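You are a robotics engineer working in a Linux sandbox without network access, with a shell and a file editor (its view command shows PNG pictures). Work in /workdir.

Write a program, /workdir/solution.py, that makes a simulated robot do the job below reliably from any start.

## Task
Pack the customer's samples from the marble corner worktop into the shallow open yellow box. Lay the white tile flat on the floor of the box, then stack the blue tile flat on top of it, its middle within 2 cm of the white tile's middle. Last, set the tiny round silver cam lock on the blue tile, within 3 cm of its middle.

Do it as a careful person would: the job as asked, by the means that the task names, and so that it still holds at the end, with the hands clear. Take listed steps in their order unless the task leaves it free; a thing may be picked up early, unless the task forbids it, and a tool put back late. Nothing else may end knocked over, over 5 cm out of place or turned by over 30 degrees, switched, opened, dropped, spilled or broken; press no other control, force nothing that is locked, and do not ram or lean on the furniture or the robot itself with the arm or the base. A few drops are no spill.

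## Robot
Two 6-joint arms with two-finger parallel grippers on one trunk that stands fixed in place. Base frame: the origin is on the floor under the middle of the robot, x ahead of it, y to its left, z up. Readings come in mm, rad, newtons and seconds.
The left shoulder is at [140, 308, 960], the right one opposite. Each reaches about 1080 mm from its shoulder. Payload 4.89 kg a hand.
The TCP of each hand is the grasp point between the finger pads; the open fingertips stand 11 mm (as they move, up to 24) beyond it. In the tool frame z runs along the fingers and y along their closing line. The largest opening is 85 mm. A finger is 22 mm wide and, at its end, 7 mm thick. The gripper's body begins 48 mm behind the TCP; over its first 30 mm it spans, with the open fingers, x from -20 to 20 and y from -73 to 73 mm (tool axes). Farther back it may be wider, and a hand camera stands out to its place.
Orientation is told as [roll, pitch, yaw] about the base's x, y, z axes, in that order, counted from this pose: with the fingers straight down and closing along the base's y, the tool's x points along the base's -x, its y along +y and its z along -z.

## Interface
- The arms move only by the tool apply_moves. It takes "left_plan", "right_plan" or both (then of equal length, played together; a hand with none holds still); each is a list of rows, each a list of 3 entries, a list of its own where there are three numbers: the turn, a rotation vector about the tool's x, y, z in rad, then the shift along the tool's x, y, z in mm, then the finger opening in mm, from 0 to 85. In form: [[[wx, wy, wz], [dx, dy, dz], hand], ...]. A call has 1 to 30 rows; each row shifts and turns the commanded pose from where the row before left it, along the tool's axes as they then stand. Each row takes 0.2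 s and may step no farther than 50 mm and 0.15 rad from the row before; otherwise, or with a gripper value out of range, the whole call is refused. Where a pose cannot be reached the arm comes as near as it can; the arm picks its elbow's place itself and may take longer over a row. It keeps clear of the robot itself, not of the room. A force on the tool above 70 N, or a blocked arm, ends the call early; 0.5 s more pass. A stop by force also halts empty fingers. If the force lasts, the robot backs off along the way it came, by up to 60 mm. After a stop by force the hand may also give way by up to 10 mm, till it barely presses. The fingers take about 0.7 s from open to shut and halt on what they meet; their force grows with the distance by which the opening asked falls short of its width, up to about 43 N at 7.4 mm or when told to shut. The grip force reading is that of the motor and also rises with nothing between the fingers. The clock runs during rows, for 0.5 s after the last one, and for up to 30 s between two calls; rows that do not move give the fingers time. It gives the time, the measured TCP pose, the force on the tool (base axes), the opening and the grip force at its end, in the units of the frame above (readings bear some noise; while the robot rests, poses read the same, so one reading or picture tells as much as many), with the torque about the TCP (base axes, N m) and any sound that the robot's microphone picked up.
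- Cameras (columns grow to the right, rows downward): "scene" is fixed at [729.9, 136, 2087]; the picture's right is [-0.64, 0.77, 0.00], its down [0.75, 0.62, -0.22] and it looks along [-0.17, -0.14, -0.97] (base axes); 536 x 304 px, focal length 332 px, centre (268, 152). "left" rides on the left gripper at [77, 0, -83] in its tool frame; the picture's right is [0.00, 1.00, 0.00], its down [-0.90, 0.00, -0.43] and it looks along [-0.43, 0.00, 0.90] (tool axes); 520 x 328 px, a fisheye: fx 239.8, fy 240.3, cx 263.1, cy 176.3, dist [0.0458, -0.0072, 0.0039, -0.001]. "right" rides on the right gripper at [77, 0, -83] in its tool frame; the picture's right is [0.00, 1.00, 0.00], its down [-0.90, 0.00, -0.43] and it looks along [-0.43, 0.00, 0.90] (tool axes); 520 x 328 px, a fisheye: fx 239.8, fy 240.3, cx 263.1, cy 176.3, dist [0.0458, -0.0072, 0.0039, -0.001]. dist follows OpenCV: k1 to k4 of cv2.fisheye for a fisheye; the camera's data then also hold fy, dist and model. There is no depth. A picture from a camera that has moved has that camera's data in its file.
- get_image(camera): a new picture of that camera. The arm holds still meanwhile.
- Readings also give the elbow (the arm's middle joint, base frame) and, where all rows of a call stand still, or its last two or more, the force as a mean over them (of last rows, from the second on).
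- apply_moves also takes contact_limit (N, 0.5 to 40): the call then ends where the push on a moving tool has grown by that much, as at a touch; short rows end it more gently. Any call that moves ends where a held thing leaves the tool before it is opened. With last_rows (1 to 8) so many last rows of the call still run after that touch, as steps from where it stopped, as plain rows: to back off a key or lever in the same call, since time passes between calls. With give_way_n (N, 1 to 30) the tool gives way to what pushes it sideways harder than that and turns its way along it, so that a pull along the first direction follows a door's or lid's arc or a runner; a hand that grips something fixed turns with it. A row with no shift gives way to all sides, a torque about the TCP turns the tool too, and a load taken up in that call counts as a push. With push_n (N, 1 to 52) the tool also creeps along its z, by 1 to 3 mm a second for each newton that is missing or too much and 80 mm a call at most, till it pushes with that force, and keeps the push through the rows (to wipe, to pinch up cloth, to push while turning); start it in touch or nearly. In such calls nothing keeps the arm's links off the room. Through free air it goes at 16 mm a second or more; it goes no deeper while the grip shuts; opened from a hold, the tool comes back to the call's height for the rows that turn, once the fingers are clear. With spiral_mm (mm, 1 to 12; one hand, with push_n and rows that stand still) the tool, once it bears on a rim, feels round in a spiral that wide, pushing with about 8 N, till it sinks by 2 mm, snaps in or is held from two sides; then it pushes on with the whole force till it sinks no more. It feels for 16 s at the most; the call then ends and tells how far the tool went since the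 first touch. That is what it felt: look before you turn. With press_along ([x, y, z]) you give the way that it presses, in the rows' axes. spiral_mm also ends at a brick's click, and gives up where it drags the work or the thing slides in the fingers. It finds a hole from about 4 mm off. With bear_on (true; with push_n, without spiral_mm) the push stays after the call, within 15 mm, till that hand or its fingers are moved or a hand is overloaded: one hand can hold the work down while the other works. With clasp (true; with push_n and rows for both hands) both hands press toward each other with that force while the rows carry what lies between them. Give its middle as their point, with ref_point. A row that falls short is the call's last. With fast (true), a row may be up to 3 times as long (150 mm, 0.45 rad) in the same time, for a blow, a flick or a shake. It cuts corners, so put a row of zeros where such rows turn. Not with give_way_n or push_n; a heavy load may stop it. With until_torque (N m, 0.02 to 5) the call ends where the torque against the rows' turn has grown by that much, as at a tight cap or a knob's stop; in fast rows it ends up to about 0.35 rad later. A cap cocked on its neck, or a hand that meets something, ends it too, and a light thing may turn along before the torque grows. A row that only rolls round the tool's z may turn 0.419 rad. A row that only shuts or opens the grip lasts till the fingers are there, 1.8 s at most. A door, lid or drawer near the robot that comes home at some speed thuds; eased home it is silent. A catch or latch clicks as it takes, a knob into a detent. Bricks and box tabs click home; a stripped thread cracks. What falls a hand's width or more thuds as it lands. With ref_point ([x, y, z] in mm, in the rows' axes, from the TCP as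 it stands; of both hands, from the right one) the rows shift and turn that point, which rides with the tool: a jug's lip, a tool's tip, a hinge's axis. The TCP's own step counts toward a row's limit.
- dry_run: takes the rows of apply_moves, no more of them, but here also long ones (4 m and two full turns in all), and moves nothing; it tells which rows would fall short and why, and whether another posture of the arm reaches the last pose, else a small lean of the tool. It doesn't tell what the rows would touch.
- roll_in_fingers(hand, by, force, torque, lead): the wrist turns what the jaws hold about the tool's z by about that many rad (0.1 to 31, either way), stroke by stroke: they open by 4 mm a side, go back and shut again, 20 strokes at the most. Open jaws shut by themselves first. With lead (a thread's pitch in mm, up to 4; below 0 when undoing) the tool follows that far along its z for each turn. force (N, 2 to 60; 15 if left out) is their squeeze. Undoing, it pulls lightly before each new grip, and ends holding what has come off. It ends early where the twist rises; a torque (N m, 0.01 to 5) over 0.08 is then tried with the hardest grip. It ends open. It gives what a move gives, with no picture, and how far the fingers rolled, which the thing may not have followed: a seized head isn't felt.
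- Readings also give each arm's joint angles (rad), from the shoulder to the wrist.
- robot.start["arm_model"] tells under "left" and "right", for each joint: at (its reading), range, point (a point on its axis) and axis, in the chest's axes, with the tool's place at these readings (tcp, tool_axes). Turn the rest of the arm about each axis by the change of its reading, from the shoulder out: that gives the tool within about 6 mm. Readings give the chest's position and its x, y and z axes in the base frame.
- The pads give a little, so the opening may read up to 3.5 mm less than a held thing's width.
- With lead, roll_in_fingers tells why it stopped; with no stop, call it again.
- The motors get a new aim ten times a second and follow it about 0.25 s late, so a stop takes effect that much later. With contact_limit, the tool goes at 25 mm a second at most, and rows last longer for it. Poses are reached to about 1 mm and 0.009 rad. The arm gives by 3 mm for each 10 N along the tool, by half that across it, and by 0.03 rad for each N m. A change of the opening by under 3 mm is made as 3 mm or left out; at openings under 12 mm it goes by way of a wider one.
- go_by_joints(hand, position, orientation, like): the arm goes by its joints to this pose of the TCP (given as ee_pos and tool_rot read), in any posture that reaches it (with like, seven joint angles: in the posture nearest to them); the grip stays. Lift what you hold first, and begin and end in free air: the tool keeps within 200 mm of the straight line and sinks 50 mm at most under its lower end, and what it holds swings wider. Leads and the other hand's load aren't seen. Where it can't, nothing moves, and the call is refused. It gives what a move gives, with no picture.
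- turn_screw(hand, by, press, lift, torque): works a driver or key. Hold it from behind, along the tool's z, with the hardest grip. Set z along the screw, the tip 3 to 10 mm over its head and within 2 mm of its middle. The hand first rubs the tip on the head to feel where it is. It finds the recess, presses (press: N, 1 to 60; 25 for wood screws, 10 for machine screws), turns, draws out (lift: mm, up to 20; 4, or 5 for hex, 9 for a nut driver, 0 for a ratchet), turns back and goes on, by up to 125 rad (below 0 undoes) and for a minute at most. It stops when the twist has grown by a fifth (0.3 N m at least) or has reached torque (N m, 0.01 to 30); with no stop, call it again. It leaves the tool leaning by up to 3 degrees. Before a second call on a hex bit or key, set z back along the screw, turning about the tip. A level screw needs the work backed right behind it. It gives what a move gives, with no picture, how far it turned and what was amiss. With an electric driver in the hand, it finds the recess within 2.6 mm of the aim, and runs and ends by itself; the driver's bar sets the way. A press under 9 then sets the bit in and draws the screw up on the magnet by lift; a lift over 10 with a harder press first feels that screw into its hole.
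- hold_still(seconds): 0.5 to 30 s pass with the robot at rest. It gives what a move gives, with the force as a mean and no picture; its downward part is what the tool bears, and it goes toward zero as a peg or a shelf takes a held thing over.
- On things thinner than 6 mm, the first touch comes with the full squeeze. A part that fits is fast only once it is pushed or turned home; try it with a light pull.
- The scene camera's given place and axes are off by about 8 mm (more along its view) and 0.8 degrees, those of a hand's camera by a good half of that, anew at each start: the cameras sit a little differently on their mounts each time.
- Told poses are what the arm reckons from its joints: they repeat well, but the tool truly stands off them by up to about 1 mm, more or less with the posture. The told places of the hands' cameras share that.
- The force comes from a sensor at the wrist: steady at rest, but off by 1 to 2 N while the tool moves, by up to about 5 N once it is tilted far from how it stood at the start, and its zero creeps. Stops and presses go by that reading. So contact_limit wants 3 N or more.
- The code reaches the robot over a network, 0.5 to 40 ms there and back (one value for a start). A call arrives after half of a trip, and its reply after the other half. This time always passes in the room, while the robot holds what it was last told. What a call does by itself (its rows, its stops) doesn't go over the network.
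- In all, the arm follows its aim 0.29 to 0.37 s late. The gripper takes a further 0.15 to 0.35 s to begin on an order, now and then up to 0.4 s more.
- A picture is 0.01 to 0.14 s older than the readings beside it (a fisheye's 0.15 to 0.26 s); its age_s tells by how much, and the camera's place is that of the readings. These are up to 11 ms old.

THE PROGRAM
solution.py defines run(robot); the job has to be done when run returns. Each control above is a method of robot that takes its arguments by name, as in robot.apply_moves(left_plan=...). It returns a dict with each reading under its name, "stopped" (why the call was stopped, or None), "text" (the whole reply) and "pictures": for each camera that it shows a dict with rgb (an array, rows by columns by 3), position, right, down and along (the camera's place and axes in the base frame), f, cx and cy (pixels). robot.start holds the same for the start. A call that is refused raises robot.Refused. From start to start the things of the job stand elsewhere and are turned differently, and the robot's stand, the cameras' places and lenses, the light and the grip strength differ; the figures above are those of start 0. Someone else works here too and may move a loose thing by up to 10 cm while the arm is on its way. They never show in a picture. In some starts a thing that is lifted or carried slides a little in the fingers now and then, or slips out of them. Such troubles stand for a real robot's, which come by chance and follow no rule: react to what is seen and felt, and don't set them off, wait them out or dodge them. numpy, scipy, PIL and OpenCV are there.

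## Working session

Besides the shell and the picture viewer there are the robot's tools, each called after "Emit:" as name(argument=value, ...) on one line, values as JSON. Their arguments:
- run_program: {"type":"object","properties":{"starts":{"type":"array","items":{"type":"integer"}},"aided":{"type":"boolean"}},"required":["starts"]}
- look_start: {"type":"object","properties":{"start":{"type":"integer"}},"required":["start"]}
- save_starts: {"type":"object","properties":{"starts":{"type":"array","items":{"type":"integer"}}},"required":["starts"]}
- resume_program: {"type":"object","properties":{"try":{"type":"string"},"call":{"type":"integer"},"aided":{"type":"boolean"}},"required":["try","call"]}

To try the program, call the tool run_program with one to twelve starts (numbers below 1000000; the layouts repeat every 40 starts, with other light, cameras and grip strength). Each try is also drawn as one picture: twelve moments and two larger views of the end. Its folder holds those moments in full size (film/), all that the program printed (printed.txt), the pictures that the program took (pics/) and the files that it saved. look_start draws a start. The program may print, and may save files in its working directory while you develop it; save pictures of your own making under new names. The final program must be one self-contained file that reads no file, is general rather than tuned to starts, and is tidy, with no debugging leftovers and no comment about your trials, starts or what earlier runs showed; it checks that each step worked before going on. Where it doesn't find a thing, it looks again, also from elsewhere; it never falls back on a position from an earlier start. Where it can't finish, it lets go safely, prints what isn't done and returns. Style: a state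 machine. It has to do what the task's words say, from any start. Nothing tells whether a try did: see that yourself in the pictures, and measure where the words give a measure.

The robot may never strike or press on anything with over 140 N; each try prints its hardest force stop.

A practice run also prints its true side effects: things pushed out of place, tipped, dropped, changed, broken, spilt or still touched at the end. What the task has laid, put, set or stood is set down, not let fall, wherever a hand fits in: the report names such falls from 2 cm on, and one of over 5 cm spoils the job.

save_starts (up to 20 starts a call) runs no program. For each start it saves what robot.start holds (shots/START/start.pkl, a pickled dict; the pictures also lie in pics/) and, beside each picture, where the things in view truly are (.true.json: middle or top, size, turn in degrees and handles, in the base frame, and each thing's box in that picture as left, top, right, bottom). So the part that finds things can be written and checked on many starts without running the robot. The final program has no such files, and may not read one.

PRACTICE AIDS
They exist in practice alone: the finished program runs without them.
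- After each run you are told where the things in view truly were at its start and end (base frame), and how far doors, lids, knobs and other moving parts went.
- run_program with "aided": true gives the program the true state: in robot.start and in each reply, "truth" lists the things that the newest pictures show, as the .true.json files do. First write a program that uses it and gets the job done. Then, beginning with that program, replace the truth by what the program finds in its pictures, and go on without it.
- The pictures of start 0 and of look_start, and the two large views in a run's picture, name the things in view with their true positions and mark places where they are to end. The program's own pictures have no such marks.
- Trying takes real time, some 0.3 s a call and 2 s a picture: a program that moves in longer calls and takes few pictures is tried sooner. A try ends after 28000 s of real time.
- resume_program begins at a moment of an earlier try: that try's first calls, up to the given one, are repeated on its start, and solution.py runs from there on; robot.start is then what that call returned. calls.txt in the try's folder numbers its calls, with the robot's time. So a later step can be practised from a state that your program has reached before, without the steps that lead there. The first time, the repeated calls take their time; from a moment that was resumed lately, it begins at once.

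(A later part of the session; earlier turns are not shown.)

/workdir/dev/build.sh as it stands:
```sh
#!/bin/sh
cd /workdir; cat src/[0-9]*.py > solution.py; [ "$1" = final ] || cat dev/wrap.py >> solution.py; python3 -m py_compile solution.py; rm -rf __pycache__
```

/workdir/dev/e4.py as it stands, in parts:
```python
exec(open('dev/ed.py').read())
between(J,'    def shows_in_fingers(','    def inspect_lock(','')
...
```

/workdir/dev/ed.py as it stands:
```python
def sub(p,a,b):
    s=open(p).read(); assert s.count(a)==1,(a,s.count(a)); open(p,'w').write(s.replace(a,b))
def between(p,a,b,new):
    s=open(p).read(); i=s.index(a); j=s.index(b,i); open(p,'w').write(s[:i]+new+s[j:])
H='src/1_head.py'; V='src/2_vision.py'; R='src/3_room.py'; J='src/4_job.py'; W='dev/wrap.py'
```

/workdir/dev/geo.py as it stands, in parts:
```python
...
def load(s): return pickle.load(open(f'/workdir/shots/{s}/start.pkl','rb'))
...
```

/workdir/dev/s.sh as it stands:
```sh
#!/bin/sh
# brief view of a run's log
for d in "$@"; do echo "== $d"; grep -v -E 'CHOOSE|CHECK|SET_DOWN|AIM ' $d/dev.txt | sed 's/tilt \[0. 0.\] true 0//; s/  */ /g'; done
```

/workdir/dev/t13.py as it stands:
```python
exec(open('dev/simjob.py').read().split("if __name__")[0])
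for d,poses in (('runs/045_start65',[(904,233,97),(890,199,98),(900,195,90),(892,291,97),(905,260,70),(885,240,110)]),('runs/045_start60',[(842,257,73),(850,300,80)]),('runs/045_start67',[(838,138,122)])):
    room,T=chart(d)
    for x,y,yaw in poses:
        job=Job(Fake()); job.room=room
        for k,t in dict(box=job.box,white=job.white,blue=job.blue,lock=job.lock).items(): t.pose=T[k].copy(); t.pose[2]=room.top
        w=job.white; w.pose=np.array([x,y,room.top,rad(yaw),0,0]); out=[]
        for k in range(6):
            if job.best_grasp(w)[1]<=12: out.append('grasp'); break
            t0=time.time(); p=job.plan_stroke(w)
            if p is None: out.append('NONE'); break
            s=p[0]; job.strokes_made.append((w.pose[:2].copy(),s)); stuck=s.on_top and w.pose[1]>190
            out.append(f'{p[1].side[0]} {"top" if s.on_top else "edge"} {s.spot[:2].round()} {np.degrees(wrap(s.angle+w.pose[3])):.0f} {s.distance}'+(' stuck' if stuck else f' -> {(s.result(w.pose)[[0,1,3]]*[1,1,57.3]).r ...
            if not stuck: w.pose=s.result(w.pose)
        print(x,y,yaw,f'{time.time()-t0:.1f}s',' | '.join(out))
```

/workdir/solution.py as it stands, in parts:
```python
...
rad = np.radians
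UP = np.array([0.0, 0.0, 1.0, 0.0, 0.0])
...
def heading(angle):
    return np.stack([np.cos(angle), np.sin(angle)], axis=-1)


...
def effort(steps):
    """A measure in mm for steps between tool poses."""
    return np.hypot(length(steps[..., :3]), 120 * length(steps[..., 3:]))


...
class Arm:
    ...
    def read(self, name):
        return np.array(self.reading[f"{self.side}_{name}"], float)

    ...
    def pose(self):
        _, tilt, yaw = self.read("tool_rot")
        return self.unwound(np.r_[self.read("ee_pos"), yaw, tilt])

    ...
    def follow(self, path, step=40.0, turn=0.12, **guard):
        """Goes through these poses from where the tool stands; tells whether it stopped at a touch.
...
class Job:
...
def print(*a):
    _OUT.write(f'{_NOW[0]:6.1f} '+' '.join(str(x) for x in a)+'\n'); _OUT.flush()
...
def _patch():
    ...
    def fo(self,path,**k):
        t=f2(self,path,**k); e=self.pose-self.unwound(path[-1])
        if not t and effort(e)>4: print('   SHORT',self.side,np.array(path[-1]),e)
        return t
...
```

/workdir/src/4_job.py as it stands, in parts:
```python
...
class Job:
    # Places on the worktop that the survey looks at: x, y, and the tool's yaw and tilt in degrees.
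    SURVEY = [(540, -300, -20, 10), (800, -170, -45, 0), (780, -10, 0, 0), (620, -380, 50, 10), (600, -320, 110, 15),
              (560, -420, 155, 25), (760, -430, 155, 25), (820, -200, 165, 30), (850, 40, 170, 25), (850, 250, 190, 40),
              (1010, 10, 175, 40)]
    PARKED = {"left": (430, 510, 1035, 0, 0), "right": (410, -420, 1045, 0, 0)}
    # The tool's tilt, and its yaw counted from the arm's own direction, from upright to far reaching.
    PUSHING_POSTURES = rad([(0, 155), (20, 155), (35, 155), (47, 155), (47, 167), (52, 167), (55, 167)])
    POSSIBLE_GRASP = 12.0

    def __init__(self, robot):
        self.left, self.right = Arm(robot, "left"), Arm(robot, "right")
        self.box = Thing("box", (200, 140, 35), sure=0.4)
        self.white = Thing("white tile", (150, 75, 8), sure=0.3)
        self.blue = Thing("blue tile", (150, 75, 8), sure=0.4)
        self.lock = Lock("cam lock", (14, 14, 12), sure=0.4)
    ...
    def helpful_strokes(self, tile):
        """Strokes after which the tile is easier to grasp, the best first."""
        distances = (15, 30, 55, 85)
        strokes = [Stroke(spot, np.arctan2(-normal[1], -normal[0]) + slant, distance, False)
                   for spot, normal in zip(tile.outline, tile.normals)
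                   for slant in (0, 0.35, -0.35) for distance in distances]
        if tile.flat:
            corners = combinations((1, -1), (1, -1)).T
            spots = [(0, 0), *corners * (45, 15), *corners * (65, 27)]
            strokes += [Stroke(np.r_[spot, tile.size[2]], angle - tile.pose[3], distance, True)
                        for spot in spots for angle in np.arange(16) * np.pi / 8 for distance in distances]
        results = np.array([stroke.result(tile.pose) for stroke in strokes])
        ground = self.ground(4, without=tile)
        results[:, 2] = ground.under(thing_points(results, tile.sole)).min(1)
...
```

Emit:
run_program(starts=[185,225,25,219,223,228,222,255,187,149], aided=true)

```text
start 185: the program ran to its end; ended at 397 s after 200 calls; force stops 0; side effects: none; picture: runs/052_start185/film.png
truly, at the start (base frame, mm): wall tile middle [904.0, 233.0, 934.0], turned -173.0 degrees; kit tray top [640.0, -233.0, 934.0], turned -21.0 degrees; wall tile middle [906.0, -79.0, 934.0], turned -90.0 degrees; cam lock middle [720.0, -428.0, 936.0], turned -37.0 degrees; kit tray middle [640.0, -233.0, 947.0], turned -21.0 degrees; hinge plate middle [845.0, -448.0, 1412.0], turned -176.0 degrees
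truly, at the end (base frame, mm): wall tile middle [640.0, -234.0, 938.0], turned -111.0 degrees; kit tray top [640.0, -233.0, 934.0], turned -21.0 degrees; wall tile middle [638.0, -232.0, 946.0], turned -111.0 degrees; cam lock middle [638.0, -232.0, 956.0], turned -38.0 degrees; kit tray middle [640.0, -233.0, 947.0], turned -21.0 degrees; left base top drawer middle [647.0, -344.0, 787.0], slid to 0.0 (shut 0.0, open 380.0)
truly, parts that move: left base top drawer slides from 0 (shut) to 380 (open) mm: 0 at the start, 0 to 0 on the way, 0 at the end; right sink cupboard door turns from 0 (shut) to 100 (open) degrees: 0 at the start, 0 to 0 on the way, 0 at the end
   SHORT right [ 410. -420. 1045.   -0.    0.] [-1.2  /    SHORT left [891.3 110.4 964.2   2.4   0.3] [-0.3 - /    SHORT right [ 410. -420. 1045.   -0.    0.] [-2.4  / Both tiles and the cam lock are packed. | cpu 40 MB 325 pushes 4 surveys 1 end 512.0

start 225: the program ran to its end; ended at 289 s after 158 calls; force stops 0; side effects: none; picture: runs/052_start225/film.png
truly, at the start (base frame, mm): wall tile middle [904.0, 233.0, 934.0], turned -173.0 degrees; kit tray top [640.0, -233.0, 934.0], turned -21.0 degrees; wall tile middle [906.0, -79.0, 934.0], turned -90.0 degrees; cam lock middle [720.0, -428.0, 936.0], turned -37.0 degrees; kit tray middle [640.0, -233.0, 947.0], turned -21.0 degrees; hinge plate middle [845.0, -448.0, 1412.0], turned -176.0 degrees
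truly, at the end (base frame, mm): wall tile middle [636.0, -234.0, 938.0], turned -111.0 degrees; kit tray top [640.0, -233.0, 934.0], turned -21.0 degrees; wall tile middle [635.0, -234.0, 946.0], turned -112.0 degrees; cam lock middle [636.0, -234.0, 956.0], turned -37.0 degrees; kit tray middle [640.0, -233.0, 947.0], turned -21.0 degrees; left base top drawer middle [648.0, -343.0, 787.0], slid to 0.0 (shut 0.0, open 380.0)
truly, parts that move: left base top drawer slides from 0 (shut) to 380 (open) mm: 0 at the start, 0 to 0 on the way, 0 at the end; right sink cupboard door turns from 0 (shut) to 100 (open) degrees: 0 at the start, 0 to 0 on the way, 0 at the end; left base middle drawer slides from 0 (shut) to 380 (open) mm: 0 at the start, 0 to 0 on the way, 0 at the end
   SHORT left [896.4 272.1 975.5   2.6   0. ] [-0.7 - / Both tiles and the cam lock are packed. | cpu 32 MB 327 pushes 3 surveys 1 end 510.0

start 25: the program ran to its end; ended at 323 s after 170 calls; force stops 0; side effects: none; picture: runs/052_start25/film.png
truly, at the start (base frame, mm): wall tile middle [904.0, 233.0, 934.0], turned -173.0 degrees; kit tray top [640.0, -233.0, 934.0], turned -21.0 degrees; wall tile middle [906.0, -79.0, 934.0], turned -90.0 degrees; cam lock middle [720.0, -428.0, 936.0], turned -37.0 degrees; kit tray middle [640.0, -233.0, 947.0], turned -21.0 degrees; left base top drawer middle [647.0, -344.0, 787.0], slid to 0.0 (shut 0.0, open 380.0)
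truly, at the end (base frame, mm): wall tile middle [640.0, -233.0, 938.0], turned -110.0 degrees; kit tray top [640.0, -233.0, 934.0], turned -21.0 degrees; wall tile middle [638.0, -231.0, 946.0], turned -110.0 degrees; cam lock middle [637.0, -231.0, 956.0], turned -37.0 degrees; kit tray middle [640.0, -233.0, 947.0], turned -21.0 degrees; left base top drawer middle [647.0, -344.0, 787.0], slid to 0.0 (shut 0.0, open 380.0)
truly, parts that move: left base top drawer slides from 0 (shut) to 380 (open) mm: 0 at the start, 0 to 0 on the way, 0 at the end; right sink cupboard door turns from 0 (shut) to 100 (open) degrees: 0 at the start, 0 to 0 on the way, 0 at the end
Both tiles and the cam lock are packed. | cpu 34 MB 329 pushes 3 surveys 1 end 512.0

start 219: the program ran to its end; ended at 260 s after 141 calls; force stops 0; side effects: none; picture: runs/052_start219/film.png
truly, at the start (base frame, mm): wall tile middle [1034.0, 38.0, 934.0], turned 175.0 degrees; kit tray top [708.0, -257.0, 934.0], turned -153.0 degrees; wall tile middle [861.0, -15.0, 934.0], turned -90.0 degrees; cam lock middle [768.0, -422.0, 936.0], turned 84.0 degrees; kit tray middle [708.0, -257.0, 947.0], turned -153.0 degrees
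truly, at the end (base frame, mm): wall tile middle [707.0, -258.0, 938.0], turned 117.0 degrees; kit tray top [708.0, -257.0, 934.0], turned -153.0 degrees; wall tile middle [706.0, -259.0, 946.0], turned -63.0 degrees; cam lock middle [706.0, -259.0, 956.0], turned 87.0 degrees; kit tray middle [708.0, -257.0, 947.0], turned -153.0 degrees; left base top drawer middle [597.0, -344.0, 787.0], slid to 0.0 (shut 0.0, open 380.0); faucet carton middle [1075.0, -391.0, 1005.0], turned 171.0 degrees; hinge plate middle [795.0, -448.0, 1412.0], turned -176.0 degrees; hinge plate middle [797.0, -516.0, 1412.0], turned -180.0 degrees; electrical box middle [870.0, -478.0, 1438.0], turned 177.0 degrees
truly, parts that move: left base top drawer slides from 0 (shut) to 380 (open) mm: 0 at the start, 0 to 0 on the way, 0 at the end
   SHORT left [976.7 -60.2 969.1   2.5   0.9] [-0.8 - /    SHORT left [ 430.  510. 1035.    0.    0.] [ 2.    / Both tiles and the cam lock are packed. | cpu 30 MB 325 pushes 2 surveys 1 end 462.0

start 223: the program ran to its end; ended at 218 s after 124 calls; force stops 0; side effects: none; picture: runs/052_start223/film.png
truly, at the start (base frame, mm): wall tile middle [1029.0, 3.0, 934.0], turned 74.0 degrees; kit tray top [453.0, -306.0, 934.0], turned 63.0 degrees; wall tile middle [843.0, -45.0, 934.0], turned -90.0 degrees; cam lock middle [657.0, -398.0, 936.0], turned 153.0 degrees; kit tray middle [453.0, -306.0, 947.0], turned 63.0 degrees; left base top drawer middle [498.0, -343.0, 787.0], slid to 0.0 (shut 0.0, open 380.0)
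truly, at the end (base frame, mm): wall tile middle [454.0, -306.0, 938.0], turned -27.0 degrees; kit tray top [453.0, -306.0, 934.0], turned 63.0 degrees; wall tile middle [456.0, -307.0, 946.0], turned -27.0 degrees; cam lock middle [456.0, -306.0, 956.0], turned 156.0 degrees; kit tray middle [453.0, -306.0, 947.0], turned 63.0 degrees; left base top drawer middle [498.0, -343.0, 787.0], slid to 0.0 (shut 0.0, open 380.0)
truly, parts that move: left base top drawer slides from 0 (shut) to 380 (open) mm: 0 at the start, 0 to 0 on the way, 0 at the end; left base middle drawer slides from 0 (shut) to 380 (open) mm: 0 at the start, 0 to 0 on the way, 0 at the end
Both tiles and the cam lock are packed. | cpu 25 MB 325 pushes 1 surveys 1 end 340.0

start 228: the program ran to its end; ended at 292 s after 176 calls; force stops 0; side effects: none; picture: runs/052_start228/film.png
truly, at the start (base frame, mm): wall tile middle [1044.0, 87.0, 934.0], turned 98.0 degrees; kit tray top [475.0, -316.0, 934.0], turned -107.0 degrees; wall tile middle [836.0, -109.0, 934.0], turned -90.0 degrees; cam lock middle [647.0, -295.0, 936.0], turned -37.0 degrees; kit tray middle [475.0, -316.0, 947.0], turned -107.0 degrees; left base top drawer middle [498.0, -343.0, 787.0], slid to 0.0 (shut 0.0, open 380.0)
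truly, at the end (base frame, mm): wall tile middle [475.0, -317.0, 938.0], turned -17.0 degrees; kit tray top [475.0, -316.0, 934.0], turned -107.0 degrees; wall tile middle [475.0, -319.0, 946.0], turned -18.0 degrees; cam lock middle [475.0, -318.0, 956.0], turned -33.0 degrees; kit tray middle [475.0, -316.0, 947.0], turned -107.0 degrees; left base top drawer middle [498.0, -343.0, 787.0], slid to 0.0 (shut 0.0, open 380.0); hinge plate middle [695.0, -448.0, 1412.0], turned -176.0 degrees
truly, parts that move: left base top drawer slides from 0 (shut) to 380 (open) mm: 0 at the start, 0 to 0 on the way, 0 at the end; left base middle drawer slides from 0 (shut) to 380 (open) mm: 0 at the start, 0 to 0 on the way, 0 at the end
   SHORT left [903.   22.8 970.    2.3   0.6] [-2.  - / The white tile slipped out of the fingers. / The white tile slipped out of the fingers. / Both tiles and the cam lock are packed. | cpu 33 MB 327 pushes 1 surveys 1 end 362.0

start 222: the program ran to its end; ended at 217 s after 125 calls; force stops 0; side effects: none; picture: runs/052_start222/film.png
truly, at the start (base frame, mm): wall tile middle [1015.0, 12.0, 934.0], turned -129.0 degrees; kit tray top [530.0, -446.0, 934.0], turned -96.0 degrees; wall tile middle [762.0, -29.0, 934.0], turned -90.0 degrees; kit tray middle [530.0, -446.0, 947.0], turned -96.0 degrees; left base top drawer middle [498.0, -343.0, 787.0], slid to 0.0 (shut 0.0, open 380.0)
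truly, at the end (base frame, mm): wall tile middle [530.0, -448.0, 938.0], turned 174.0 degrees; kit tray top [530.0, -446.0, 934.0], turned -96.0 degrees; wall tile middle [531.0, -449.0, 946.0], turned -7.0 degrees; cam lock middle [532.0, -451.0, 956.0], turned 174.0 degrees; kit tray middle [530.0, -446.0, 947.0], turned -96.0 degrees; left base top drawer middle [498.0, -343.0, 787.0], slid to 0.0 (shut 0.0, open 380.0)
truly, parts that move: left base top drawer slides from 0 (shut) to 380 (open) mm: 0 at the start, 0 to 0 on the way, 0 at the end
Both tiles and the cam lock are packed. | cpu 25 MB 328 pushes 1 surveys 1 end 362.0

start 255: the program ran to its end; ended at 210 s after 122 calls; force stops 0; side effects: none; picture: runs/052_start255/film.png
truly, at the start (base frame, mm): wall tile middle [949.0, 27.0, 934.0], turned -138.0 degrees; kit tray top [650.0, -376.0, 934.0], turned -78.0 degrees; wall tile middle [630.0, -151.0, 934.0], turned -90.0 degrees; cam lock middle [511.0, -443.0, 936.0], turned -130.0 degrees
truly, at the end (base frame, mm): wall tile middle [650.0, -379.0, 938.0], turned -168.0 degrees; kit tray top [650.0, -376.0, 934.0], turned -78.0 degrees; wall tile middle [652.0, -379.0, 946.0], turned -168.0 degrees; cam lock middle [653.0, -380.0, 956.0], turned -117.0 degrees; kit tray middle [650.0, -376.0, 947.0], turned -78.0 degrees; left base top drawer middle [498.0, -343.0, 787.0], slid to 0.0 (shut 0.0, open 380.0); faucet carton middle [995.0, -390.0, 1005.0], turned 171.0 degrees
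truly, parts that move: left base top drawer slides from 0 (shut) to 380 (open) mm: 0 at the start, 0 to 0 on the way, 0 at the end
The blue tile slipped out of the fingers. / Both tiles and the cam lock are packed. | cpu 29 MB 330 pushes 1 surveys 1 end 360.0

start 187: the program ran to its end; ended at 207 s after 121 calls; force stops 0; side effects: none; picture: runs/052_start187/film.png
truly, at the start (base frame, mm): wall tile middle [839.0, 140.0, 934.0], turned 26.0 degrees; kit tray top [580.0, -190.0, 934.0], turned -90.0 degrees; wall tile middle [792.0, -212.0, 934.0], turned -90.0 degrees; cam lock middle [551.0, -332.0, 936.0], turned 143.0 degrees; kit tray middle [580.0, -190.0, 947.0], turned -90.0 degrees; left base top drawer middle [598.0, -343.0, 787.0], slid to 0.0 (shut 0.0, open 380.0)
truly, at the end (base frame, mm): wall tile middle [580.0, -187.0, 938.0], turned 1.0 degrees; kit tray top [580.0, -190.0, 934.0], turned -90.0 degrees; wall tile middle [579.0, -189.0, 946.0], turned -178.0 degrees; cam lock middle [580.0, -187.0, 956.0], turned 138.0 degrees; kit tray middle [580.0, -190.0, 947.0], turned -90.0 degrees; left base top drawer middle [598.0, -343.0, 787.0], slid to 0.0 (shut 0.0, open 380.0)
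truly, parts that move: left base top drawer slides from 0 (shut) to 380 (open) mm: 0 at the start, 0 to 0 on the way, 0 at the end; left base middle drawer slides from 0 (shut) to 380 (open) mm: 0 at the start, 0 to 0 on the way, 0 at the end
Both tiles and the cam lock are packed. | cpu 25 MB 328 pushes 1 surveys 1 end 460.0

start 149: the program ran to its end; ended at 184 s after 126 calls; force stops 0; side effects: none; picture: runs/052_start149/film.png
truly, at the start (base frame, mm): wall tile middle [951.0, 21.0, 934.0], turned 134.0 degrees; kit tray top [568.0, -393.0, 934.0], turned -98.0 degrees; wall tile middle [720.0, -167.0, 934.0], turned -90.0 degrees; cam lock middle [661.0, -237.0, 936.0], turned -61.0 degrees; kit tray middle [568.0, -393.0, 947.0], turned -98.0 degrees; left base top drawer middle [548.0, -343.0, 787.0], slid to 0.0 (shut 0.0, open 380.0)
truly, at the end (base frame, mm): wall tile middle [568.0, -392.0, 938.0], turned 172.0 degrees; kit tray top [568.0, -393.0, 934.0], turned -98.0 degrees; wall tile middle [568.0, -392.0, 946.0], turned -8.0 degrees; cam lock middle [570.0, -392.0, 956.0], turned -51.0 degrees; kit tray middle [568.0, -393.0, 947.0], turned -98.0 degrees; left base top drawer middle [548.0, -343.0, 787.0], slid to 0.0 (shut 0.0, open 380.0); faucet carton middle [992.0, -433.0, 1005.0], turned 171.0 degrees
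truly, parts that move: left base top drawer slides from 0 (shut) to 380 (open) mm: 0 at the start, 0 to 0 on the way, 0 at the end
A finger came down on the blue tile or on something b / Both tiles and the cam lock are packed. | cpu 23 MB 322 pushes 0 surveys 1 end 410.0
```

```bash
cd /workdir; for s in 185 225 25 219 187; do dev/s.sh runs/052_start$s | grep -E "==|push |truth white" | cut -c1-130 | head -10; done; grep -H NOTE runs/05*/dev.txt | cut -c1-160
```

```text
== runs/052_start185
 68.5 push left [ 75. -33.5] -83.0 (85, False) tilt 20.0 cost now 44.6 expect [896. 156.9 81.2]
 100.5 truth white [904.0, 233.0, 934.0] -> [897.0, 213.0, 934.0] -174.0 tilt 0
 124.0 push left [ 75. -22.3] -83.0 (85, False) tilt 20.0 cost now 42.8 expect [894.1 131.8 85.2]
 152.4 truth white [897.0, 213.0, 934.0] -> [888.0, 197.0, 934.0] 177.0 tilt 0
 175.3 push left [0. 0.] -90.0 (85, True) tilt 20.0 cost now 39.2 expect [889.6 111.9 86.8]
 212.9 truth white [888.0, 196.0, 934.0] -> [897.0, 157.0, 934.0] 177.0 tilt 0
 249.9 push left [75. 0.] -94.0 (85, False) tilt 0.0 cost now 37.9 expect [893.7 72.5 86.3]
 279.7 truth white [897.0, 157.0, 934.0] -> [886.0, 72.0, 934.0] 172.0 tilt 0
 327.8 truth white [643.0, -234.0, 985.0] -> [640.0, -234.0, 938.0] -111.0 tilt 0
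== runs/052_start225
 64.7 push left [ 75. -33.5] -83.0 (85, False) tilt 20.0 cost now 44.1 expect [891.6 157.2 80.6]
 90.3 truth white [904.0, 233.0, 934.0] -> [892.0, 307.0, 934.0] -170.0 tilt 0
 103.5 push left [ 45. -15.] -90.0 (85, True) tilt 0.0 cost now 48.1 expect [888. 222.8 98.4]
 131.4 truth white [892.0, 307.0, 934.0] -> [892.0, 225.0, 934.0] -170.0 tilt 0
 141.1 push left [ 75. -33.5] -79.0 (85, False) tilt 0.0 cost now 43.5 expect [884.2 149. 84.8]
 171.2 truth white [892.0, 225.0, 934.0] -> [885.0, 148.0, 934.0] 172.0 tilt 0
 219.6 truth white [636.0, -233.0, 982.0] -> [636.0, -234.0, 938.0] -111.0 tilt 0
== runs/052_start25
 64.3 push left [ 75. -33.5] -83.0 (85, False) tilt 20.0 cost now 44.5 expect [894.6 158. 80.3]
 96.4 truth white [904.0, 233.0, 934.0] -> [899.0, 218.0, 934.0] -173.0 tilt 0
 118.9 push left [ 75. -33.5] -84.0 (85, False) tilt 20.0 cost now 43.2 expect [889.1 143.1 80.2]
 149.5 truth white [899.0, 218.0, 934.0] -> [892.0, 201.0, 934.0] -174.0 tilt 0
 172.1 push left [ 75. -22.3] -83.0 (85, False) tilt 0.0 cost now 41.7 expect [888.5 120.7 85. ]
 203.3 truth white [892.0, 201.0, 934.0] -> [882.0, 123.0, 934.0] 169.0 tilt 0
 253.6 truth white [641.0, -234.0, 982.0] -> [640.0, -233.0, 938.0] -110.0 tilt 0
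== runs/052_start219
 66.7 push left [-45. -15.] -135.0 (85, True) tilt 52.0 cost now 45.8 expect [984.5 -20. 73.1]
 97.3 truth white [1034.0, 38.0, 934.0] -> [978.0, -20.0, 934.0] 174.0 tilt 0
 114.7 push right [ 75. -22.3] -76.0 (85, False) tilt 47.0 cost now 55.2 expect [973.6 -86.4 61.3]
 144.3 truth white [978.0, -20.0, 934.0] -> [970.0, -84.0, 934.0] 153.0 tilt 0
 192.3 truth white [708.0, -259.0, 985.0] -> [707.0, -258.0, 938.0] 117.0 tilt 0
== runs/052_start187
 57.0 push left [ 75. -33.5] -64.0 (85, False) tilt 0.0 cost now 37.2 expect [852.2 65.8 99.7]
 88.9 truth white [839.0, 140.0, 934.0] -> [852.0, 66.0, 934.0] 6.0 tilt 0
 134.7 truth white [579.0, -188.0, 982.0] -> [580.0, -187.0, 938.0] 1.0 tilt 0
```

```bash
cd /workdir; python3 - <<'E'
exec(open('dev/ed.py').read())
sub(W,"        if not t and effort(e)>4: print(","        if k.get('contact_limit')==15: print('   stroke',t,e[:3],self.read('force'))\n        if not t and effort(e)>8: print(")
E
dev/s.sh runs/052_start185 | sed -n '6,14p' | cut -c1-150; awk '$2>66 && $2<95' runs/052_start185/calls.txt
cat > dev/probe.py <<'E'

import pickle
class P:
    def __init__(s,r): s.r=r; s.Refused=r.Refused; s.start={**pickle.load(open('/workdir/shots/0/start.pkl','rb')),**r.start}
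    def __getattr__(s,k): return getattr(s.r,k)
def run(robot):
    np.set_printoptions(suppress=True,precision=1)
    job=Job(P(robot)); a=job.left; a.opening=0.
    first=a.pose+2*UP; d=heading(rad(-83)); print(first); a.follow([first])
    for k in range(1,11):
        t=a.follow([first+np.r_[d*10*k,0,0,0]],step=5,contact_limit=15); print(k,t,a.pose[:3],a.read('force'))
        if t: break
    a.follow([a.pose+25*UP])
E
cat src/[0-9]*.py dev/probe.py > solution.py
```

```text
 46.0 find blue tile v10 n11 0.65 [906.9 -79.3 931.5] err [ 0.9 -0.3 1.5] 0.2 
 46.0 find cam lock v10 n11 0.75 [ 720.7 -427.6 931.5] err [ 0.8 -0.3 1.5] 0.0 
 46.0 LOCATE WHITE 
 68.5 find white tile v11 n1 0.69 [906.4 232. 931.5] err [1.3 2.3 1.5] 0.4 
 68.5 PUSH WHITE 
 68.5 push left [ 75. -33.5] -83.0 (85, False) tilt 20.0 cost now 44.6 expect [896. 156.9 81.2]
 75.0 SHORT right [ 410. -420. 1045. -0. 0.] [-1.2 0.9 -4. -0. -0. ]
 76.9 key left_mean force [0.5, -0.15, -0.25] [408.8, -419.4, 1041.4] [ 0.1 -0.1 -0.1]
 76.9 key right_mean force [-0.16, -0.46, -0.27] [408.8, -419.4, 1041.4] [ 0.1 -0.1 -0.1]
38 67.5 s apply_moves
39 68.5 s hold_still
40 68.5 s get_image
41 75.0 s apply_moves
42 76.9 s apply_moves
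43 82.0 s apply_moves
44 84.1 s apply_moves
45 85.0 s apply_moves
46 89.6 s apply_moves
47 90.7 s apply_moves
```

Emit:
resume_program(try="052_start185", call=44, aided=true)

```text
start 185: the program ran to its end; ended at 97 s after 12 calls; force stops 0; side effects: none; picture: runs/053_start185/film.png
truly, at the start (base frame, mm): wall tile middle [904.0, 233.0, 934.0], turned -173.0 degrees; kit tray top [640.0, -233.0, 934.0], turned -21.0 degrees; wall tile middle [906.0, -79.0, 934.0], turned -90.0 degrees; cam lock middle [720.0, -428.0, 936.0], turned -37.0 degrees; kit tray middle [640.0, -233.0, 947.0], turned -21.0 degrees; hinge plate middle [845.0, -448.0, 1412.0], turned -176.0 degrees
truly, at the end (base frame, mm): wall tile middle [898.0, 215.0, 934.0], turned -173.0 degrees; kit tray top [640.0, -233.0, 934.0], turned -21.0 degrees; wall tile middle [906.0, -79.0, 934.0], turned -90.0 degrees; cam lock middle [720.0, -428.0, 936.0], turned -37.0 degrees; kit tray middle [640.0, -233.0, 947.0], turned -21.0 degrees; left base top drawer middle [647.0, -344.0, 787.0], slid to 0.0 (shut 0.0, open 380.0)
truly, parts that move: left base top drawer slides from 0 (shut) to 380 (open) mm: 0 at the start, 0 to 0 on the way, 0 at the end
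[929.1 332.1 958.4   2.6   0.3]
1 False [930.4 321.8 958.2] [ 0.4  0.2 -0.8]
2 False [931.3 312.3 958.9] [ 0.3  0.8 -0.1]
3 False [933.  302.6 958.8] [-0.2  1.1 -0.2]
4 False [933.7 292.5 957.8] [-0.3  0.3 -0.4]
5 False [935.4 282.2 959. ] [0.6 0.3 0. ]
6 False [936.1 273.3 958. ] [ 0.4  0.2 -0.6]
7 False [938.3 261.6 958. ] [-0.1  0.4 -0.5]
8 False [938.3 253.7 958.3] [-0.4  0.7 -0.3]
9 False [940.2 241.9 958.8] [-0.1  0.5 -0.2]
10 False [941.5 233.5 958.2] [0.2 0.3 0. ]
```

```bash
cd /workdir; python3 - <<'E'
exec(open('dev/ed.py').read())
sub(J,'''                   for spot, normal in zip(tile.outline, tile.normals)
''','''                   for spot, normal in zip(tile.outline, tile.normals) if (np.abs(spot) < tile.size / 2 - 10).any()
''')
sub(J,"(0, 155), (20, 155)","(0, 155), (10, 155)")
E
python3 dev/t13.py | sed 's/  */ /g'; dev/build.sh
```

```text
904 233 97 1.8s l edge [-60. -38.] -153 55 -> [877. 221. 76.] | grasp
890 199 98 1.7s l top [ 65. -27.] -90 85 stuck | l edge [ 75. -22.] -82 85 -> [886. 118. 86.] | grasp
900 195 90 1.7s l edge [ 75. -11.] -90 85 -> [892. 112. 84.] | grasp
892 291 97 1.8s l top [ 45. -15.] -90 85 stuck | l edge [ 75. -22.] -103 15 -> [889. 276. 97.] | l top [ 45. -15.] -90 85 stuck | l edge [75. 0.] -83 30 -> [893. 247. 97.] | l edge [ 75. -22.] -63 85 -> [903. 181. 74.] | grasp
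905 260 70 1.8s l edge [75. 0.] -110 55 -> [886. 208. 70.] | grasp
885 240 110 1.6s l edge [ 75. -22.] -90 85 -> [888. 155. 112.] | l edge [ 75. -22.] -68 85 -> [905. 76. 101.] | r top [-45. -15.] -135 30 -> [888. 57. 96.] | grasp
842 257 73 1.7s grasp
850 300 80 1.7s l edge [75. 0.] -100 55 -> [840. 246. 80.] | grasp
838 138 122 1.8s l top [-65. 27.] -113 85 -> [816. 61. 113.] | grasp
```

Emit:
run_program(starts=[185,25,265,305,227,259,260,263], aided=true)

```text
start 185: the program ran to its end; ended at 306 s after 165 calls; force stops 0; side effects: none; picture: runs/054_start185/film.png
truly, at the start (base frame, mm): wall tile middle [904.0, 233.0, 934.0], turned -173.0 degrees; kit tray top [640.0, -233.0, 934.0], turned -21.0 degrees; wall tile middle [906.0, -79.0, 934.0], turned -90.0 degrees; cam lock middle [720.0, -428.0, 936.0], turned -37.0 degrees; kit tray middle [640.0, -233.0, 947.0], turned -21.0 degrees; hinge plate middle [845.0, -448.0, 1412.0], turned -176.0 degrees
truly, at the end (base frame, mm): wall tile middle [641.0, -234.0, 938.0], turned -110.0 degrees; kit tray top [640.0, -233.0, 934.0], turned -21.0 degrees; wall tile middle [641.0, -233.0, 946.0], turned -110.0 degrees; cam lock middle [641.0, -232.0, 956.0], turned -39.0 degrees; kit tray middle [640.0, -233.0, 947.0], turned -21.0 degrees; left base top drawer middle [647.0, -344.0, 787.0], slid to 0.0 (shut 0.0, open 380.0)
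truly, parts that move: left base top drawer slides from 0 (shut) to 380 (open) mm: 0 at the start, 0 to 0 on the way, 0 at the end; right sink cupboard door turns from 0 (shut) to 100 (open) degrees: 0 at the start, 0 to 0 on the way, 0 at the end
Both tiles and the cam lock are packed. | cpu 34 MB 327 pushes 3 surveys 1 end 512.0

start 25: the program ran to its end; ended at 256 s after 143 calls; force stops 0; side effects: none; picture: runs/054_start25/film.png
truly, at the start (base frame, mm): wall tile middle [904.0, 233.0, 934.0], turned -173.0 degrees; kit tray top [640.0, -233.0, 934.0], turned -21.0 degrees; wall tile middle [906.0, -79.0, 934.0], turned -90.0 degrees; cam lock middle [720.0, -428.0, 936.0], turned -37.0 degrees; kit tray middle [640.0, -233.0, 947.0], turned -21.0 degrees; left base top drawer middle [647.0, -344.0, 787.0], slid to 0.0 (shut 0.0, open 380.0)
truly, at the end (base frame, mm): wall tile middle [640.0, -232.0, 938.0], turned -111.0 degrees; kit tray top [640.0, -233.0, 934.0], turned -21.0 degrees; wall tile middle [641.0, -232.0, 946.0], turned -109.0 degrees; cam lock middle [641.0, -233.0, 956.0], turned -39.0 degrees; kit tray middle [640.0, -233.0, 947.0], turned -21.0 degrees; left base top drawer middle [647.0, -344.0, 787.0], slid to 0.0 (shut 0.0, open 380.0)
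truly, parts that move: left base top drawer slides from 0 (shut) to 380 (open) mm: 0 at the start, 0 to 0 on the way, 0 at the end; right sink cupboard door turns from 0 (shut) to 100 (open) degrees: 0 at the start, 0 to 0 on the way, 0 at the end
Both tiles and the cam lock are packed. | cpu 31 MB 327 pushes 2 surveys 1 end 512.0

start 265: the program ran to its end; ended at 339 s after 186 calls; force stops 0; side effects: none; picture: runs/054_start265/film.png
truly, at the start (base frame, mm): wall tile middle [904.0, 233.0, 934.0], turned -173.0 degrees; kit tray top [640.0, -233.0, 934.0], turned -21.0 degrees; wall tile middle [906.0, -79.0, 934.0], turned -90.0 degrees; kit tray middle [640.0, -233.0, 947.0], turned -21.0 degrees; left base top drawer middle [647.0, -344.0, 787.0], slid to 0.0 (shut 0.0, open 380.0)
truly, at the end (base frame, mm): wall tile middle [639.0, -234.0, 938.0], turned -111.0 degrees; kit tray top [640.0, -233.0, 934.0], turned -21.0 degrees; wall tile middle [638.0, -231.0, 946.0], turned -111.0 degrees; cam lock middle [639.0, -231.0, 956.0], turned -25.0 degrees; kit tray middle [640.0, -233.0, 947.0], turned -21.0 degrees; left base top drawer middle [647.0, -344.0, 787.0], slid to 0.0 (shut 0.0, open 380.0)
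truly, parts that move: left base top drawer slides from 0 (shut) to 380 (open) mm: 0 at the start, 0 to 0 on the way, 0 at the end; right sink cupboard door turns from 0 (shut) to 100 (open) degrees: 0 at the start, 0 to 0 on the way, 0 at the end
The fingers didn't get a proper hold of the cam lock. / Both tiles and the cam lock are packed. | cpu 37 MB 327 pushes 3 surveys 1 end 510.0

start 305: the program ran to its end; ended at 344 s after 179 calls; force stops 0; side effects: none; picture: runs/054_start305/film.png
truly, at the start (base frame, mm): wall tile middle [904.0, 233.0, 934.0], turned -173.0 degrees; kit tray top [640.0, -233.0, 934.0], turned -21.0 degrees; wall tile middle [906.0, -79.0, 934.0], turned -90.0 degrees; cam lock middle [720.0, -428.0, 936.0], turned -37.0 degrees; kit tray middle [640.0, -233.0, 947.0], turned -21.0 degrees
truly, at the end (base frame, mm): wall tile middle [642.0, -233.0, 938.0], turned -112.0 degrees; kit tray top [640.0, -233.0, 934.0], turned -21.0 degrees; wall tile middle [643.0, -232.0, 946.0], turned -110.0 degrees; cam lock middle [641.0, -231.0, 956.0], turned -38.0 degrees; kit tray middle [640.0, -233.0, 947.0], turned -21.0 degrees; left base top drawer middle [647.0, -344.0, 787.0], slid to 0.0 (shut 0.0, open 380.0)
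truly, parts that move: left base top drawer slides from 0 (shut) to 380 (open) mm: 0 at the start, 0 to 0 on the way, 0 at the end
Both tiles and the cam lock are packed. | cpu 37 MB 326 pushes 4 surveys 1 end 512.0

start 227: the program ran to its end; ended at 194 s after 121 calls; force stops 0; side effects: none; picture: runs/054_start227/film.png
truly, at the start (base frame, mm): wall tile middle [839.0, 140.0, 934.0], turned 26.0 degrees; kit tray top [580.0, -190.0, 934.0], turned -90.0 degrees; wall tile middle [792.0, -212.0, 934.0], turned -90.0 degrees; cam lock middle [551.0, -332.0, 936.0], turned 143.0 degrees; kit tray middle [580.0, -190.0, 947.0], turned -90.0 degrees
truly, at the end (base frame, mm): wall tile middle [581.0, -188.0, 938.0], turned 0.0 degrees; kit tray top [580.0, -190.0, 934.0], turned -90.0 degrees; wall tile middle [580.0, -189.0, 946.0], turned -179.0 degrees; cam lock middle [581.0, -188.0, 956.0], turned 136.0 degrees; kit tray middle [580.0, -190.0, 947.0], turned -90.0 degrees; left base top drawer middle [598.0, -343.0, 787.0], slid to 0.0 (shut 0.0, open 380.0)
truly, parts that move: left base top drawer slides from 0 (shut) to 380 (open) mm: 0 at the start, 0 to 0 on the way, 0 at the end; left base middle drawer slides from 0 (shut) to 380 (open) mm: 0 at the start, 0 to 0 on the way, 0 at the end
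Both tiles and the cam lock are packed. | cpu 24 MB 328 pushes 1 surveys 1 end 462.0

start 259: the program ran to its end; ended at 253 s after 145 calls; force stops 0; side effects: none; picture: runs/054_start259/film.png
truly, at the start (base frame, mm): wall tile middle [1034.0, 38.0, 934.0], turned 175.0 degrees; kit tray top [708.0, -257.0, 934.0], turned -153.0 degrees; wall tile middle [861.0, -15.0, 934.0], turned -90.0 degrees; cam lock middle [768.0, -422.0, 936.0], turned 84.0 degrees; kit tray middle [708.0, -257.0, 947.0], turned -153.0 degrees; left base top drawer middle [598.0, -343.0, 787.0], slid to 0.0 (shut 0.0, open 380.0)
truly, at the end (base frame, mm): wall tile middle [709.0, -256.0, 938.0], turned 117.0 degrees; kit tray top [708.0, -257.0, 934.0], turned -153.0 degrees; wall tile middle [710.0, -256.0, 946.0], turned -64.0 degrees; cam lock middle [711.0, -255.0, 956.0], turned 87.0 degrees; kit tray middle [708.0, -257.0, 947.0], turned -153.0 degrees; left base top drawer middle [598.0, -343.0, 787.0], slid to 0.0 (shut 0.0, open 380.0); faucet carton middle [1075.0, -390.0, 1005.0], turned 171.0 degrees
truly, parts that move: left base top drawer slides from 0 (shut) to 380 (open) mm: 0 at the start, 0 to 0 on the way, 0 at the end; left base middle drawer slides from 0 (shut) to 380 (open) mm: 0 at the start, 0 to 0 on the way, 0 at the end
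   SHORT right [915.4  10.5 976.1   3.1   0.8] [-1.2  / Both tiles and the cam lock are packed. | cpu 31 MB 324 pushes 2 surveys 1 end 462.0

start 260: the program ran to its end; ended at 166 s after 105 calls; force stops 0; side effects: none; picture: runs/054_start260/film.png
truly, at the start (base frame, mm): wall tile middle [842.0, 257.0, 934.0], turned 163.0 degrees; kit tray top [551.0, -406.0, 934.0], turned -31.0 degrees; wall tile middle [834.0, -153.0, 934.0], turned -90.0 degrees; cam lock middle [727.0, -381.0, 936.0], turned -160.0 degrees; kit tray middle [551.0, -406.0, 947.0], turned -31.0 degrees; left base top drawer middle [598.0, -343.0, 787.0], slid to 0.0 (shut 0.0, open 380.0)
truly, at the end (base frame, mm): wall tile middle [551.0, -406.0, 938.0], turned -121.0 degrees; kit tray top [551.0, -406.0, 934.0], turned -31.0 degrees; wall tile middle [549.0, -406.0, 946.0], turned -121.0 degrees; cam lock middle [547.0, -407.0, 956.0], turned -161.0 degrees; kit tray middle [551.0, -406.0, 947.0], turned -31.0 degrees; left base top drawer middle [598.0, -343.0, 787.0], slid to 0.0 (shut 0.0, open 380.0)
truly, parts that move: left base top drawer slides from 0 (shut) to 380 (open) mm: 0 at the start, 0 to 0 on the way, 0 at the end; right sink cupboard door turns from 0 (shut) to 100 (open) degrees: 0 at the start, 0 to 0 on the way, 0 at the end
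Both tiles and the cam lock are packed. | cpu 22 MB 327 pushes 0 surveys 1 end 462.0

start 263: the program ran to its end; ended at 213 s after 124 calls; force stops 0; side effects: none; picture: runs/054_start263/film.png
truly, at the start (base frame, mm): wall tile middle [1029.0, 3.0, 934.0], turned 74.0 degrees; kit tray top [453.0, -306.0, 934.0], turned 63.0 degrees; wall tile middle [843.0, -45.0, 934.0], turned -90.0 degrees; cam lock middle [657.0, -398.0, 936.0], turned 153.0 degrees; kit tray middle [453.0, -306.0, 947.0], turned 63.0 degrees
truly, at the end (base frame, mm): wall tile middle [454.0, -307.0, 938.0], turned -27.0 degrees; kit tray top [453.0, -306.0, 934.0], turned 63.0 degrees; wall tile middle [455.0, -306.0, 946.0], turned -29.0 degrees; cam lock middle [454.0, -307.0, 956.0], turned 153.0 degrees; kit tray middle [453.0, -306.0, 947.0], turned 63.0 degrees; left base top drawer middle [498.0, -343.0, 787.0], slid to 0.0 (shut 0.0, open 380.0)
truly, parts that move: left base top drawer slides from 0 (shut) to 380 (open) mm: 0 at the start, 0 to 0 on the way, 0 at the end; left base middle drawer slides from 0 (shut) to 380 (open) mm: 0 at the start, 0 to 0 on the way, 0 at the end
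Both tiles and the cam lock are packed. | cpu 27 MB 323 pushes 1 surveys 1 end 342.0
```

```bash
cd /workdir; for s in 185 25 265 305 259; do dev/s.sh runs/054_start$s | grep -E "==|push |truth white|stroke" | cut -c1-120 | head -12; done; grep -H NOTE runs/054*/dev.txt | cut -c1-160
```

```text
== runs/054_start185
 65.7 push left [0. 0.] -113.0 (55, True) tilt 0.0 cost now 44.6 expect [884.8 181.1 97.3]
 93.0 truth white [904.0, 233.0, 934.0] -> [891.0, 199.0, 934.0] -173.0 tilt 0
 105.6 push left [ 65. -27.] -90.0 (85, True) tilt 10.0 cost now 41.6 expect [885.5 116. 91.8]
 157.2 push left [ 75. -22.3] -83.0 (85, False) tilt 10.0 cost now 41.8 expect [889.8 118.3 85.4]
 178.1 stroke False [-1.7 1.2 -0.4] [-0.1 2. 2.9]
 189.0 truth white [893.0, 199.0, 934.0] -> [889.0, 122.0, 934.0] 175.0 tilt 0
 237.7 truth white [640.0, -234.0, 983.0] -> [641.0, -234.0, 938.0] -110.0 tilt 0
== runs/054_start25
 66.6 push left [0. 0.] -113.0 (55, True) tilt 0.0 cost now 44.4 expect [885.3 180. 96.5]
 95.0 truth white [904.0, 233.0, 934.0] -> [891.0, 199.0, 934.0] -172.0 tilt 0
 107.5 push left [ 75. -22.3] -81.0 (85, False) tilt 0.0 cost now 41.9 expect [889.7 117.4 87. ]
 127.9 stroke False [ 0.8 -0.5 0. ] [-0.4 2.1 2.4]
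 138.4 truth white [891.0, 199.0, 934.0] -> [884.0, 119.0, 934.0] 172.0 tilt 0
 187.3 truth white [640.0, -234.0, 983.0] -> [640.0, -232.0, 938.0] -111.0 tilt 0
== runs/054_start265
 68.4 push left [0. 0.] -113.0 (55, True) tilt 0.0 cost now 44.4 expect [883.1 181. 97.5]
 96.1 truth white [904.0, 233.0, 934.0] -> [890.0, 199.0, 934.0] -173.0 tilt 0
 110.0 push left [ 65. -27.] -90.0 (85, True) tilt 0.0 cost now 41.4 expect [883.4 115.2 92.3]
 161.9 push left [ 75. -22.3] -83.0 (85, False) tilt 0.0 cost now 41.2 expect [884.4 118. 85.2]
 182.0 stroke False [1.3 0.1 0. ] [-0.9 2.3 2.8]
 193.0 truth white [890.0, 199.0, 934.0] -> [883.0, 118.0, 934.0] 172.0 tilt 0
 241.0 truth white [637.0, -233.0, 982.0] -> [639.0, -234.0, 938.0] -111.0 tilt 0
== runs/054_start305
 65.0 push left [0. 0.] -113.0 (55, True) tilt 0.0 cost now 44.4 expect [883.4 182.8 96.7]
 93.0 truth white [904.0, 233.0, 934.0] -> [890.0, 199.0, 934.0] -173.0 tilt 0
 105.3 push left [ 65. -27.] -90.0 (85, True) tilt 0.0 cost now 41.6 expect [884.2 117.9 91.6]
 130.7 truth white [890.0, 199.0, 934.0] -> [887.0, 169.0, 934.0] -173.0 tilt 0
 143.3 push right [-45. -15.] -90.0 (85, True) tilt 35.0 cost now 39.5 expect [892.1 87.3 90.7]
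 176.6 truth white [887.0, 169.0, 934.0] -> [886.0, 88.0, 934.0] -174.0 tilt 0
 192.7 push right [60.1 37.5] -14.0 (85, False) tilt 35.0 cost now 22.3 expect [943.8 54.3 72.3]
 214.6 stroke False [-0.1 1.6 -0.1] [-1.7 1.9 1.7]
 227.5 truth white [886.0, 88.0, 934.0] -> [939.0, 58.0, 934.0] 156.0 tilt 0
 272.3 truth white [643.0, -233.0, 983.0] -> [642.0, -233.0, 938.0] -112.0 tilt 0
== runs/054_start259
 65.4 push right [-65. 27.] 157.0 (85, True) tilt 47.0 cost now 45.6 expect [973.9 61.4 67.2]
 90.9 truth white [1034.0, 38.0, 934.0] -> [964.0, 67.0, 934.0] 171.0 tilt 0
 115.3 push left [60.1 37.5] -28.0 (85, False) tilt 35.0 cost now 39.0 expect [1010.6 20.3 58.3]
 136.0 stroke False [-0.3 0.3 1.8] [-1.6 1.7 2.6]
 145.8 truth white [964.0, 67.0, 934.0] -> [1009.0, 28.0, 934.0] 145.0 tilt 0
 189.3 truth white [709.0, -255.0, 983.0] -> [709.0, -256.0, 938.0] 117.0 tilt 0
```

```bash
cd /workdir; dev/build.sh final; awk 'length>120{print FILENAME": "FNR}' solution.py; python3 -m pyflakes solution.py 2>&1 | head; grep -n -i -E "truth|open\(|pickle|trial|debug|start [0-9]" solution.py; python3 - <<'E'
import ast,re
s=open('/workdir/solution.py').read(); t=ast.parse(s)
names=[n.name for n in ast.walk(t) if isinstance(n,(ast.FunctionDef,ast.ClassDef))]+[x.id for n in ast.walk(t) if isinstance(n,ast.Assign) for tt in n.targets for x in ast.walk(tt) if isinstance(x,ast.Name)]
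print([n for n in set(names) if len(re.findall(r'\b'+n+r'\b',s))<2])
E
sed -n '/def helpful_strokes/,/def plan_stroke/p' solution.py; cp -r src src_055; wc -l solution.py
```

```text
python3.13: No module named pyflakes
['recover', 'aim', 'check', 'locate', 'choose', 'prepare', 'set_down', 'carry']
    def helpful_strokes(self, tile):
        """Strokes after which the tile is easier to grasp, the best first."""
        distances = (15, 30, 55, 85)
        strokes = [Stroke(spot, np.arctan2(-normal[1], -normal[0]) + slant, distance, False)
                   for spot, normal in zip(tile.outline, tile.normals) if (np.abs(spot) < tile.size / 2 - 10).any()
                   for slant in (0, 0.35, -0.35) for distance in distances]
        if tile.flat:
            corners = combinations((1, -1), (1, -1)).T
            spots = [(0, 0), *corners * (45, 15), *corners * (65, 27)]
            strokes += [Stroke(np.r_[spot, tile.size[2]], angle - tile.pose[3], distance, True)
                        for spot in spots for angle in np.arange(16) * np.pi / 8 for distance in distances]
        results = np.array([stroke.result(tile.pose) for stroke in strokes])
        ground = self.ground(4, without=tile)
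        results[:, 2] = ground.under(thing_points(results, tile.sole)).min(1)

        def hazard(poses, stray):
            """What it costs to lie on something, or near an edge if the tile may stray this far."""
            heights = ground.under(thing_points(poses, tile.sole))
            rises = np.minimum(heights - heights.min(-1, keepdims=True), 40)
            inset = self.room.at(self.room.inset, poses)
            near_edge = np.maximum(42 + stray - inset, 0) + 100 * (inset < 12)
            return 30 * (rises.max(-1) > 3) + 2 * rises.mean(-1) + near_edge

        now = hazard(tile.pose, 0)
        costs = np.concatenate([self.grasps(tile, batch)[1].min(1) for batch in np.array_split(results, 25)])
        costs += hazard(results, np.array([stroke.stray for stroke in strokes]))
        costs += np.maximum(hazard((results + tile.pose) / 2, 0) - now, 0)
        costs += [0.01 * stroke.distance + stroke.on_top for stroke in strokes]
        helpful = costs < self.best_grasp(tile)[1] + now
        # A tile may catch on a seam: a stroke that left it where it is gives way to other kinds and spots.
        for place, made in self.strokes_made:
            if length(place - tile.pose[:2]) < 8:
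                costs += [4 * (stroke.on_top == made.on_top) + (length(stroke.spot - made.spot) < 1)
                          for stroke in strokes]
        return [strokes[index] for index in np.argsort(costs) if helpful[index]]

    def plan_stroke(self, tile):
1492 solution.py
```

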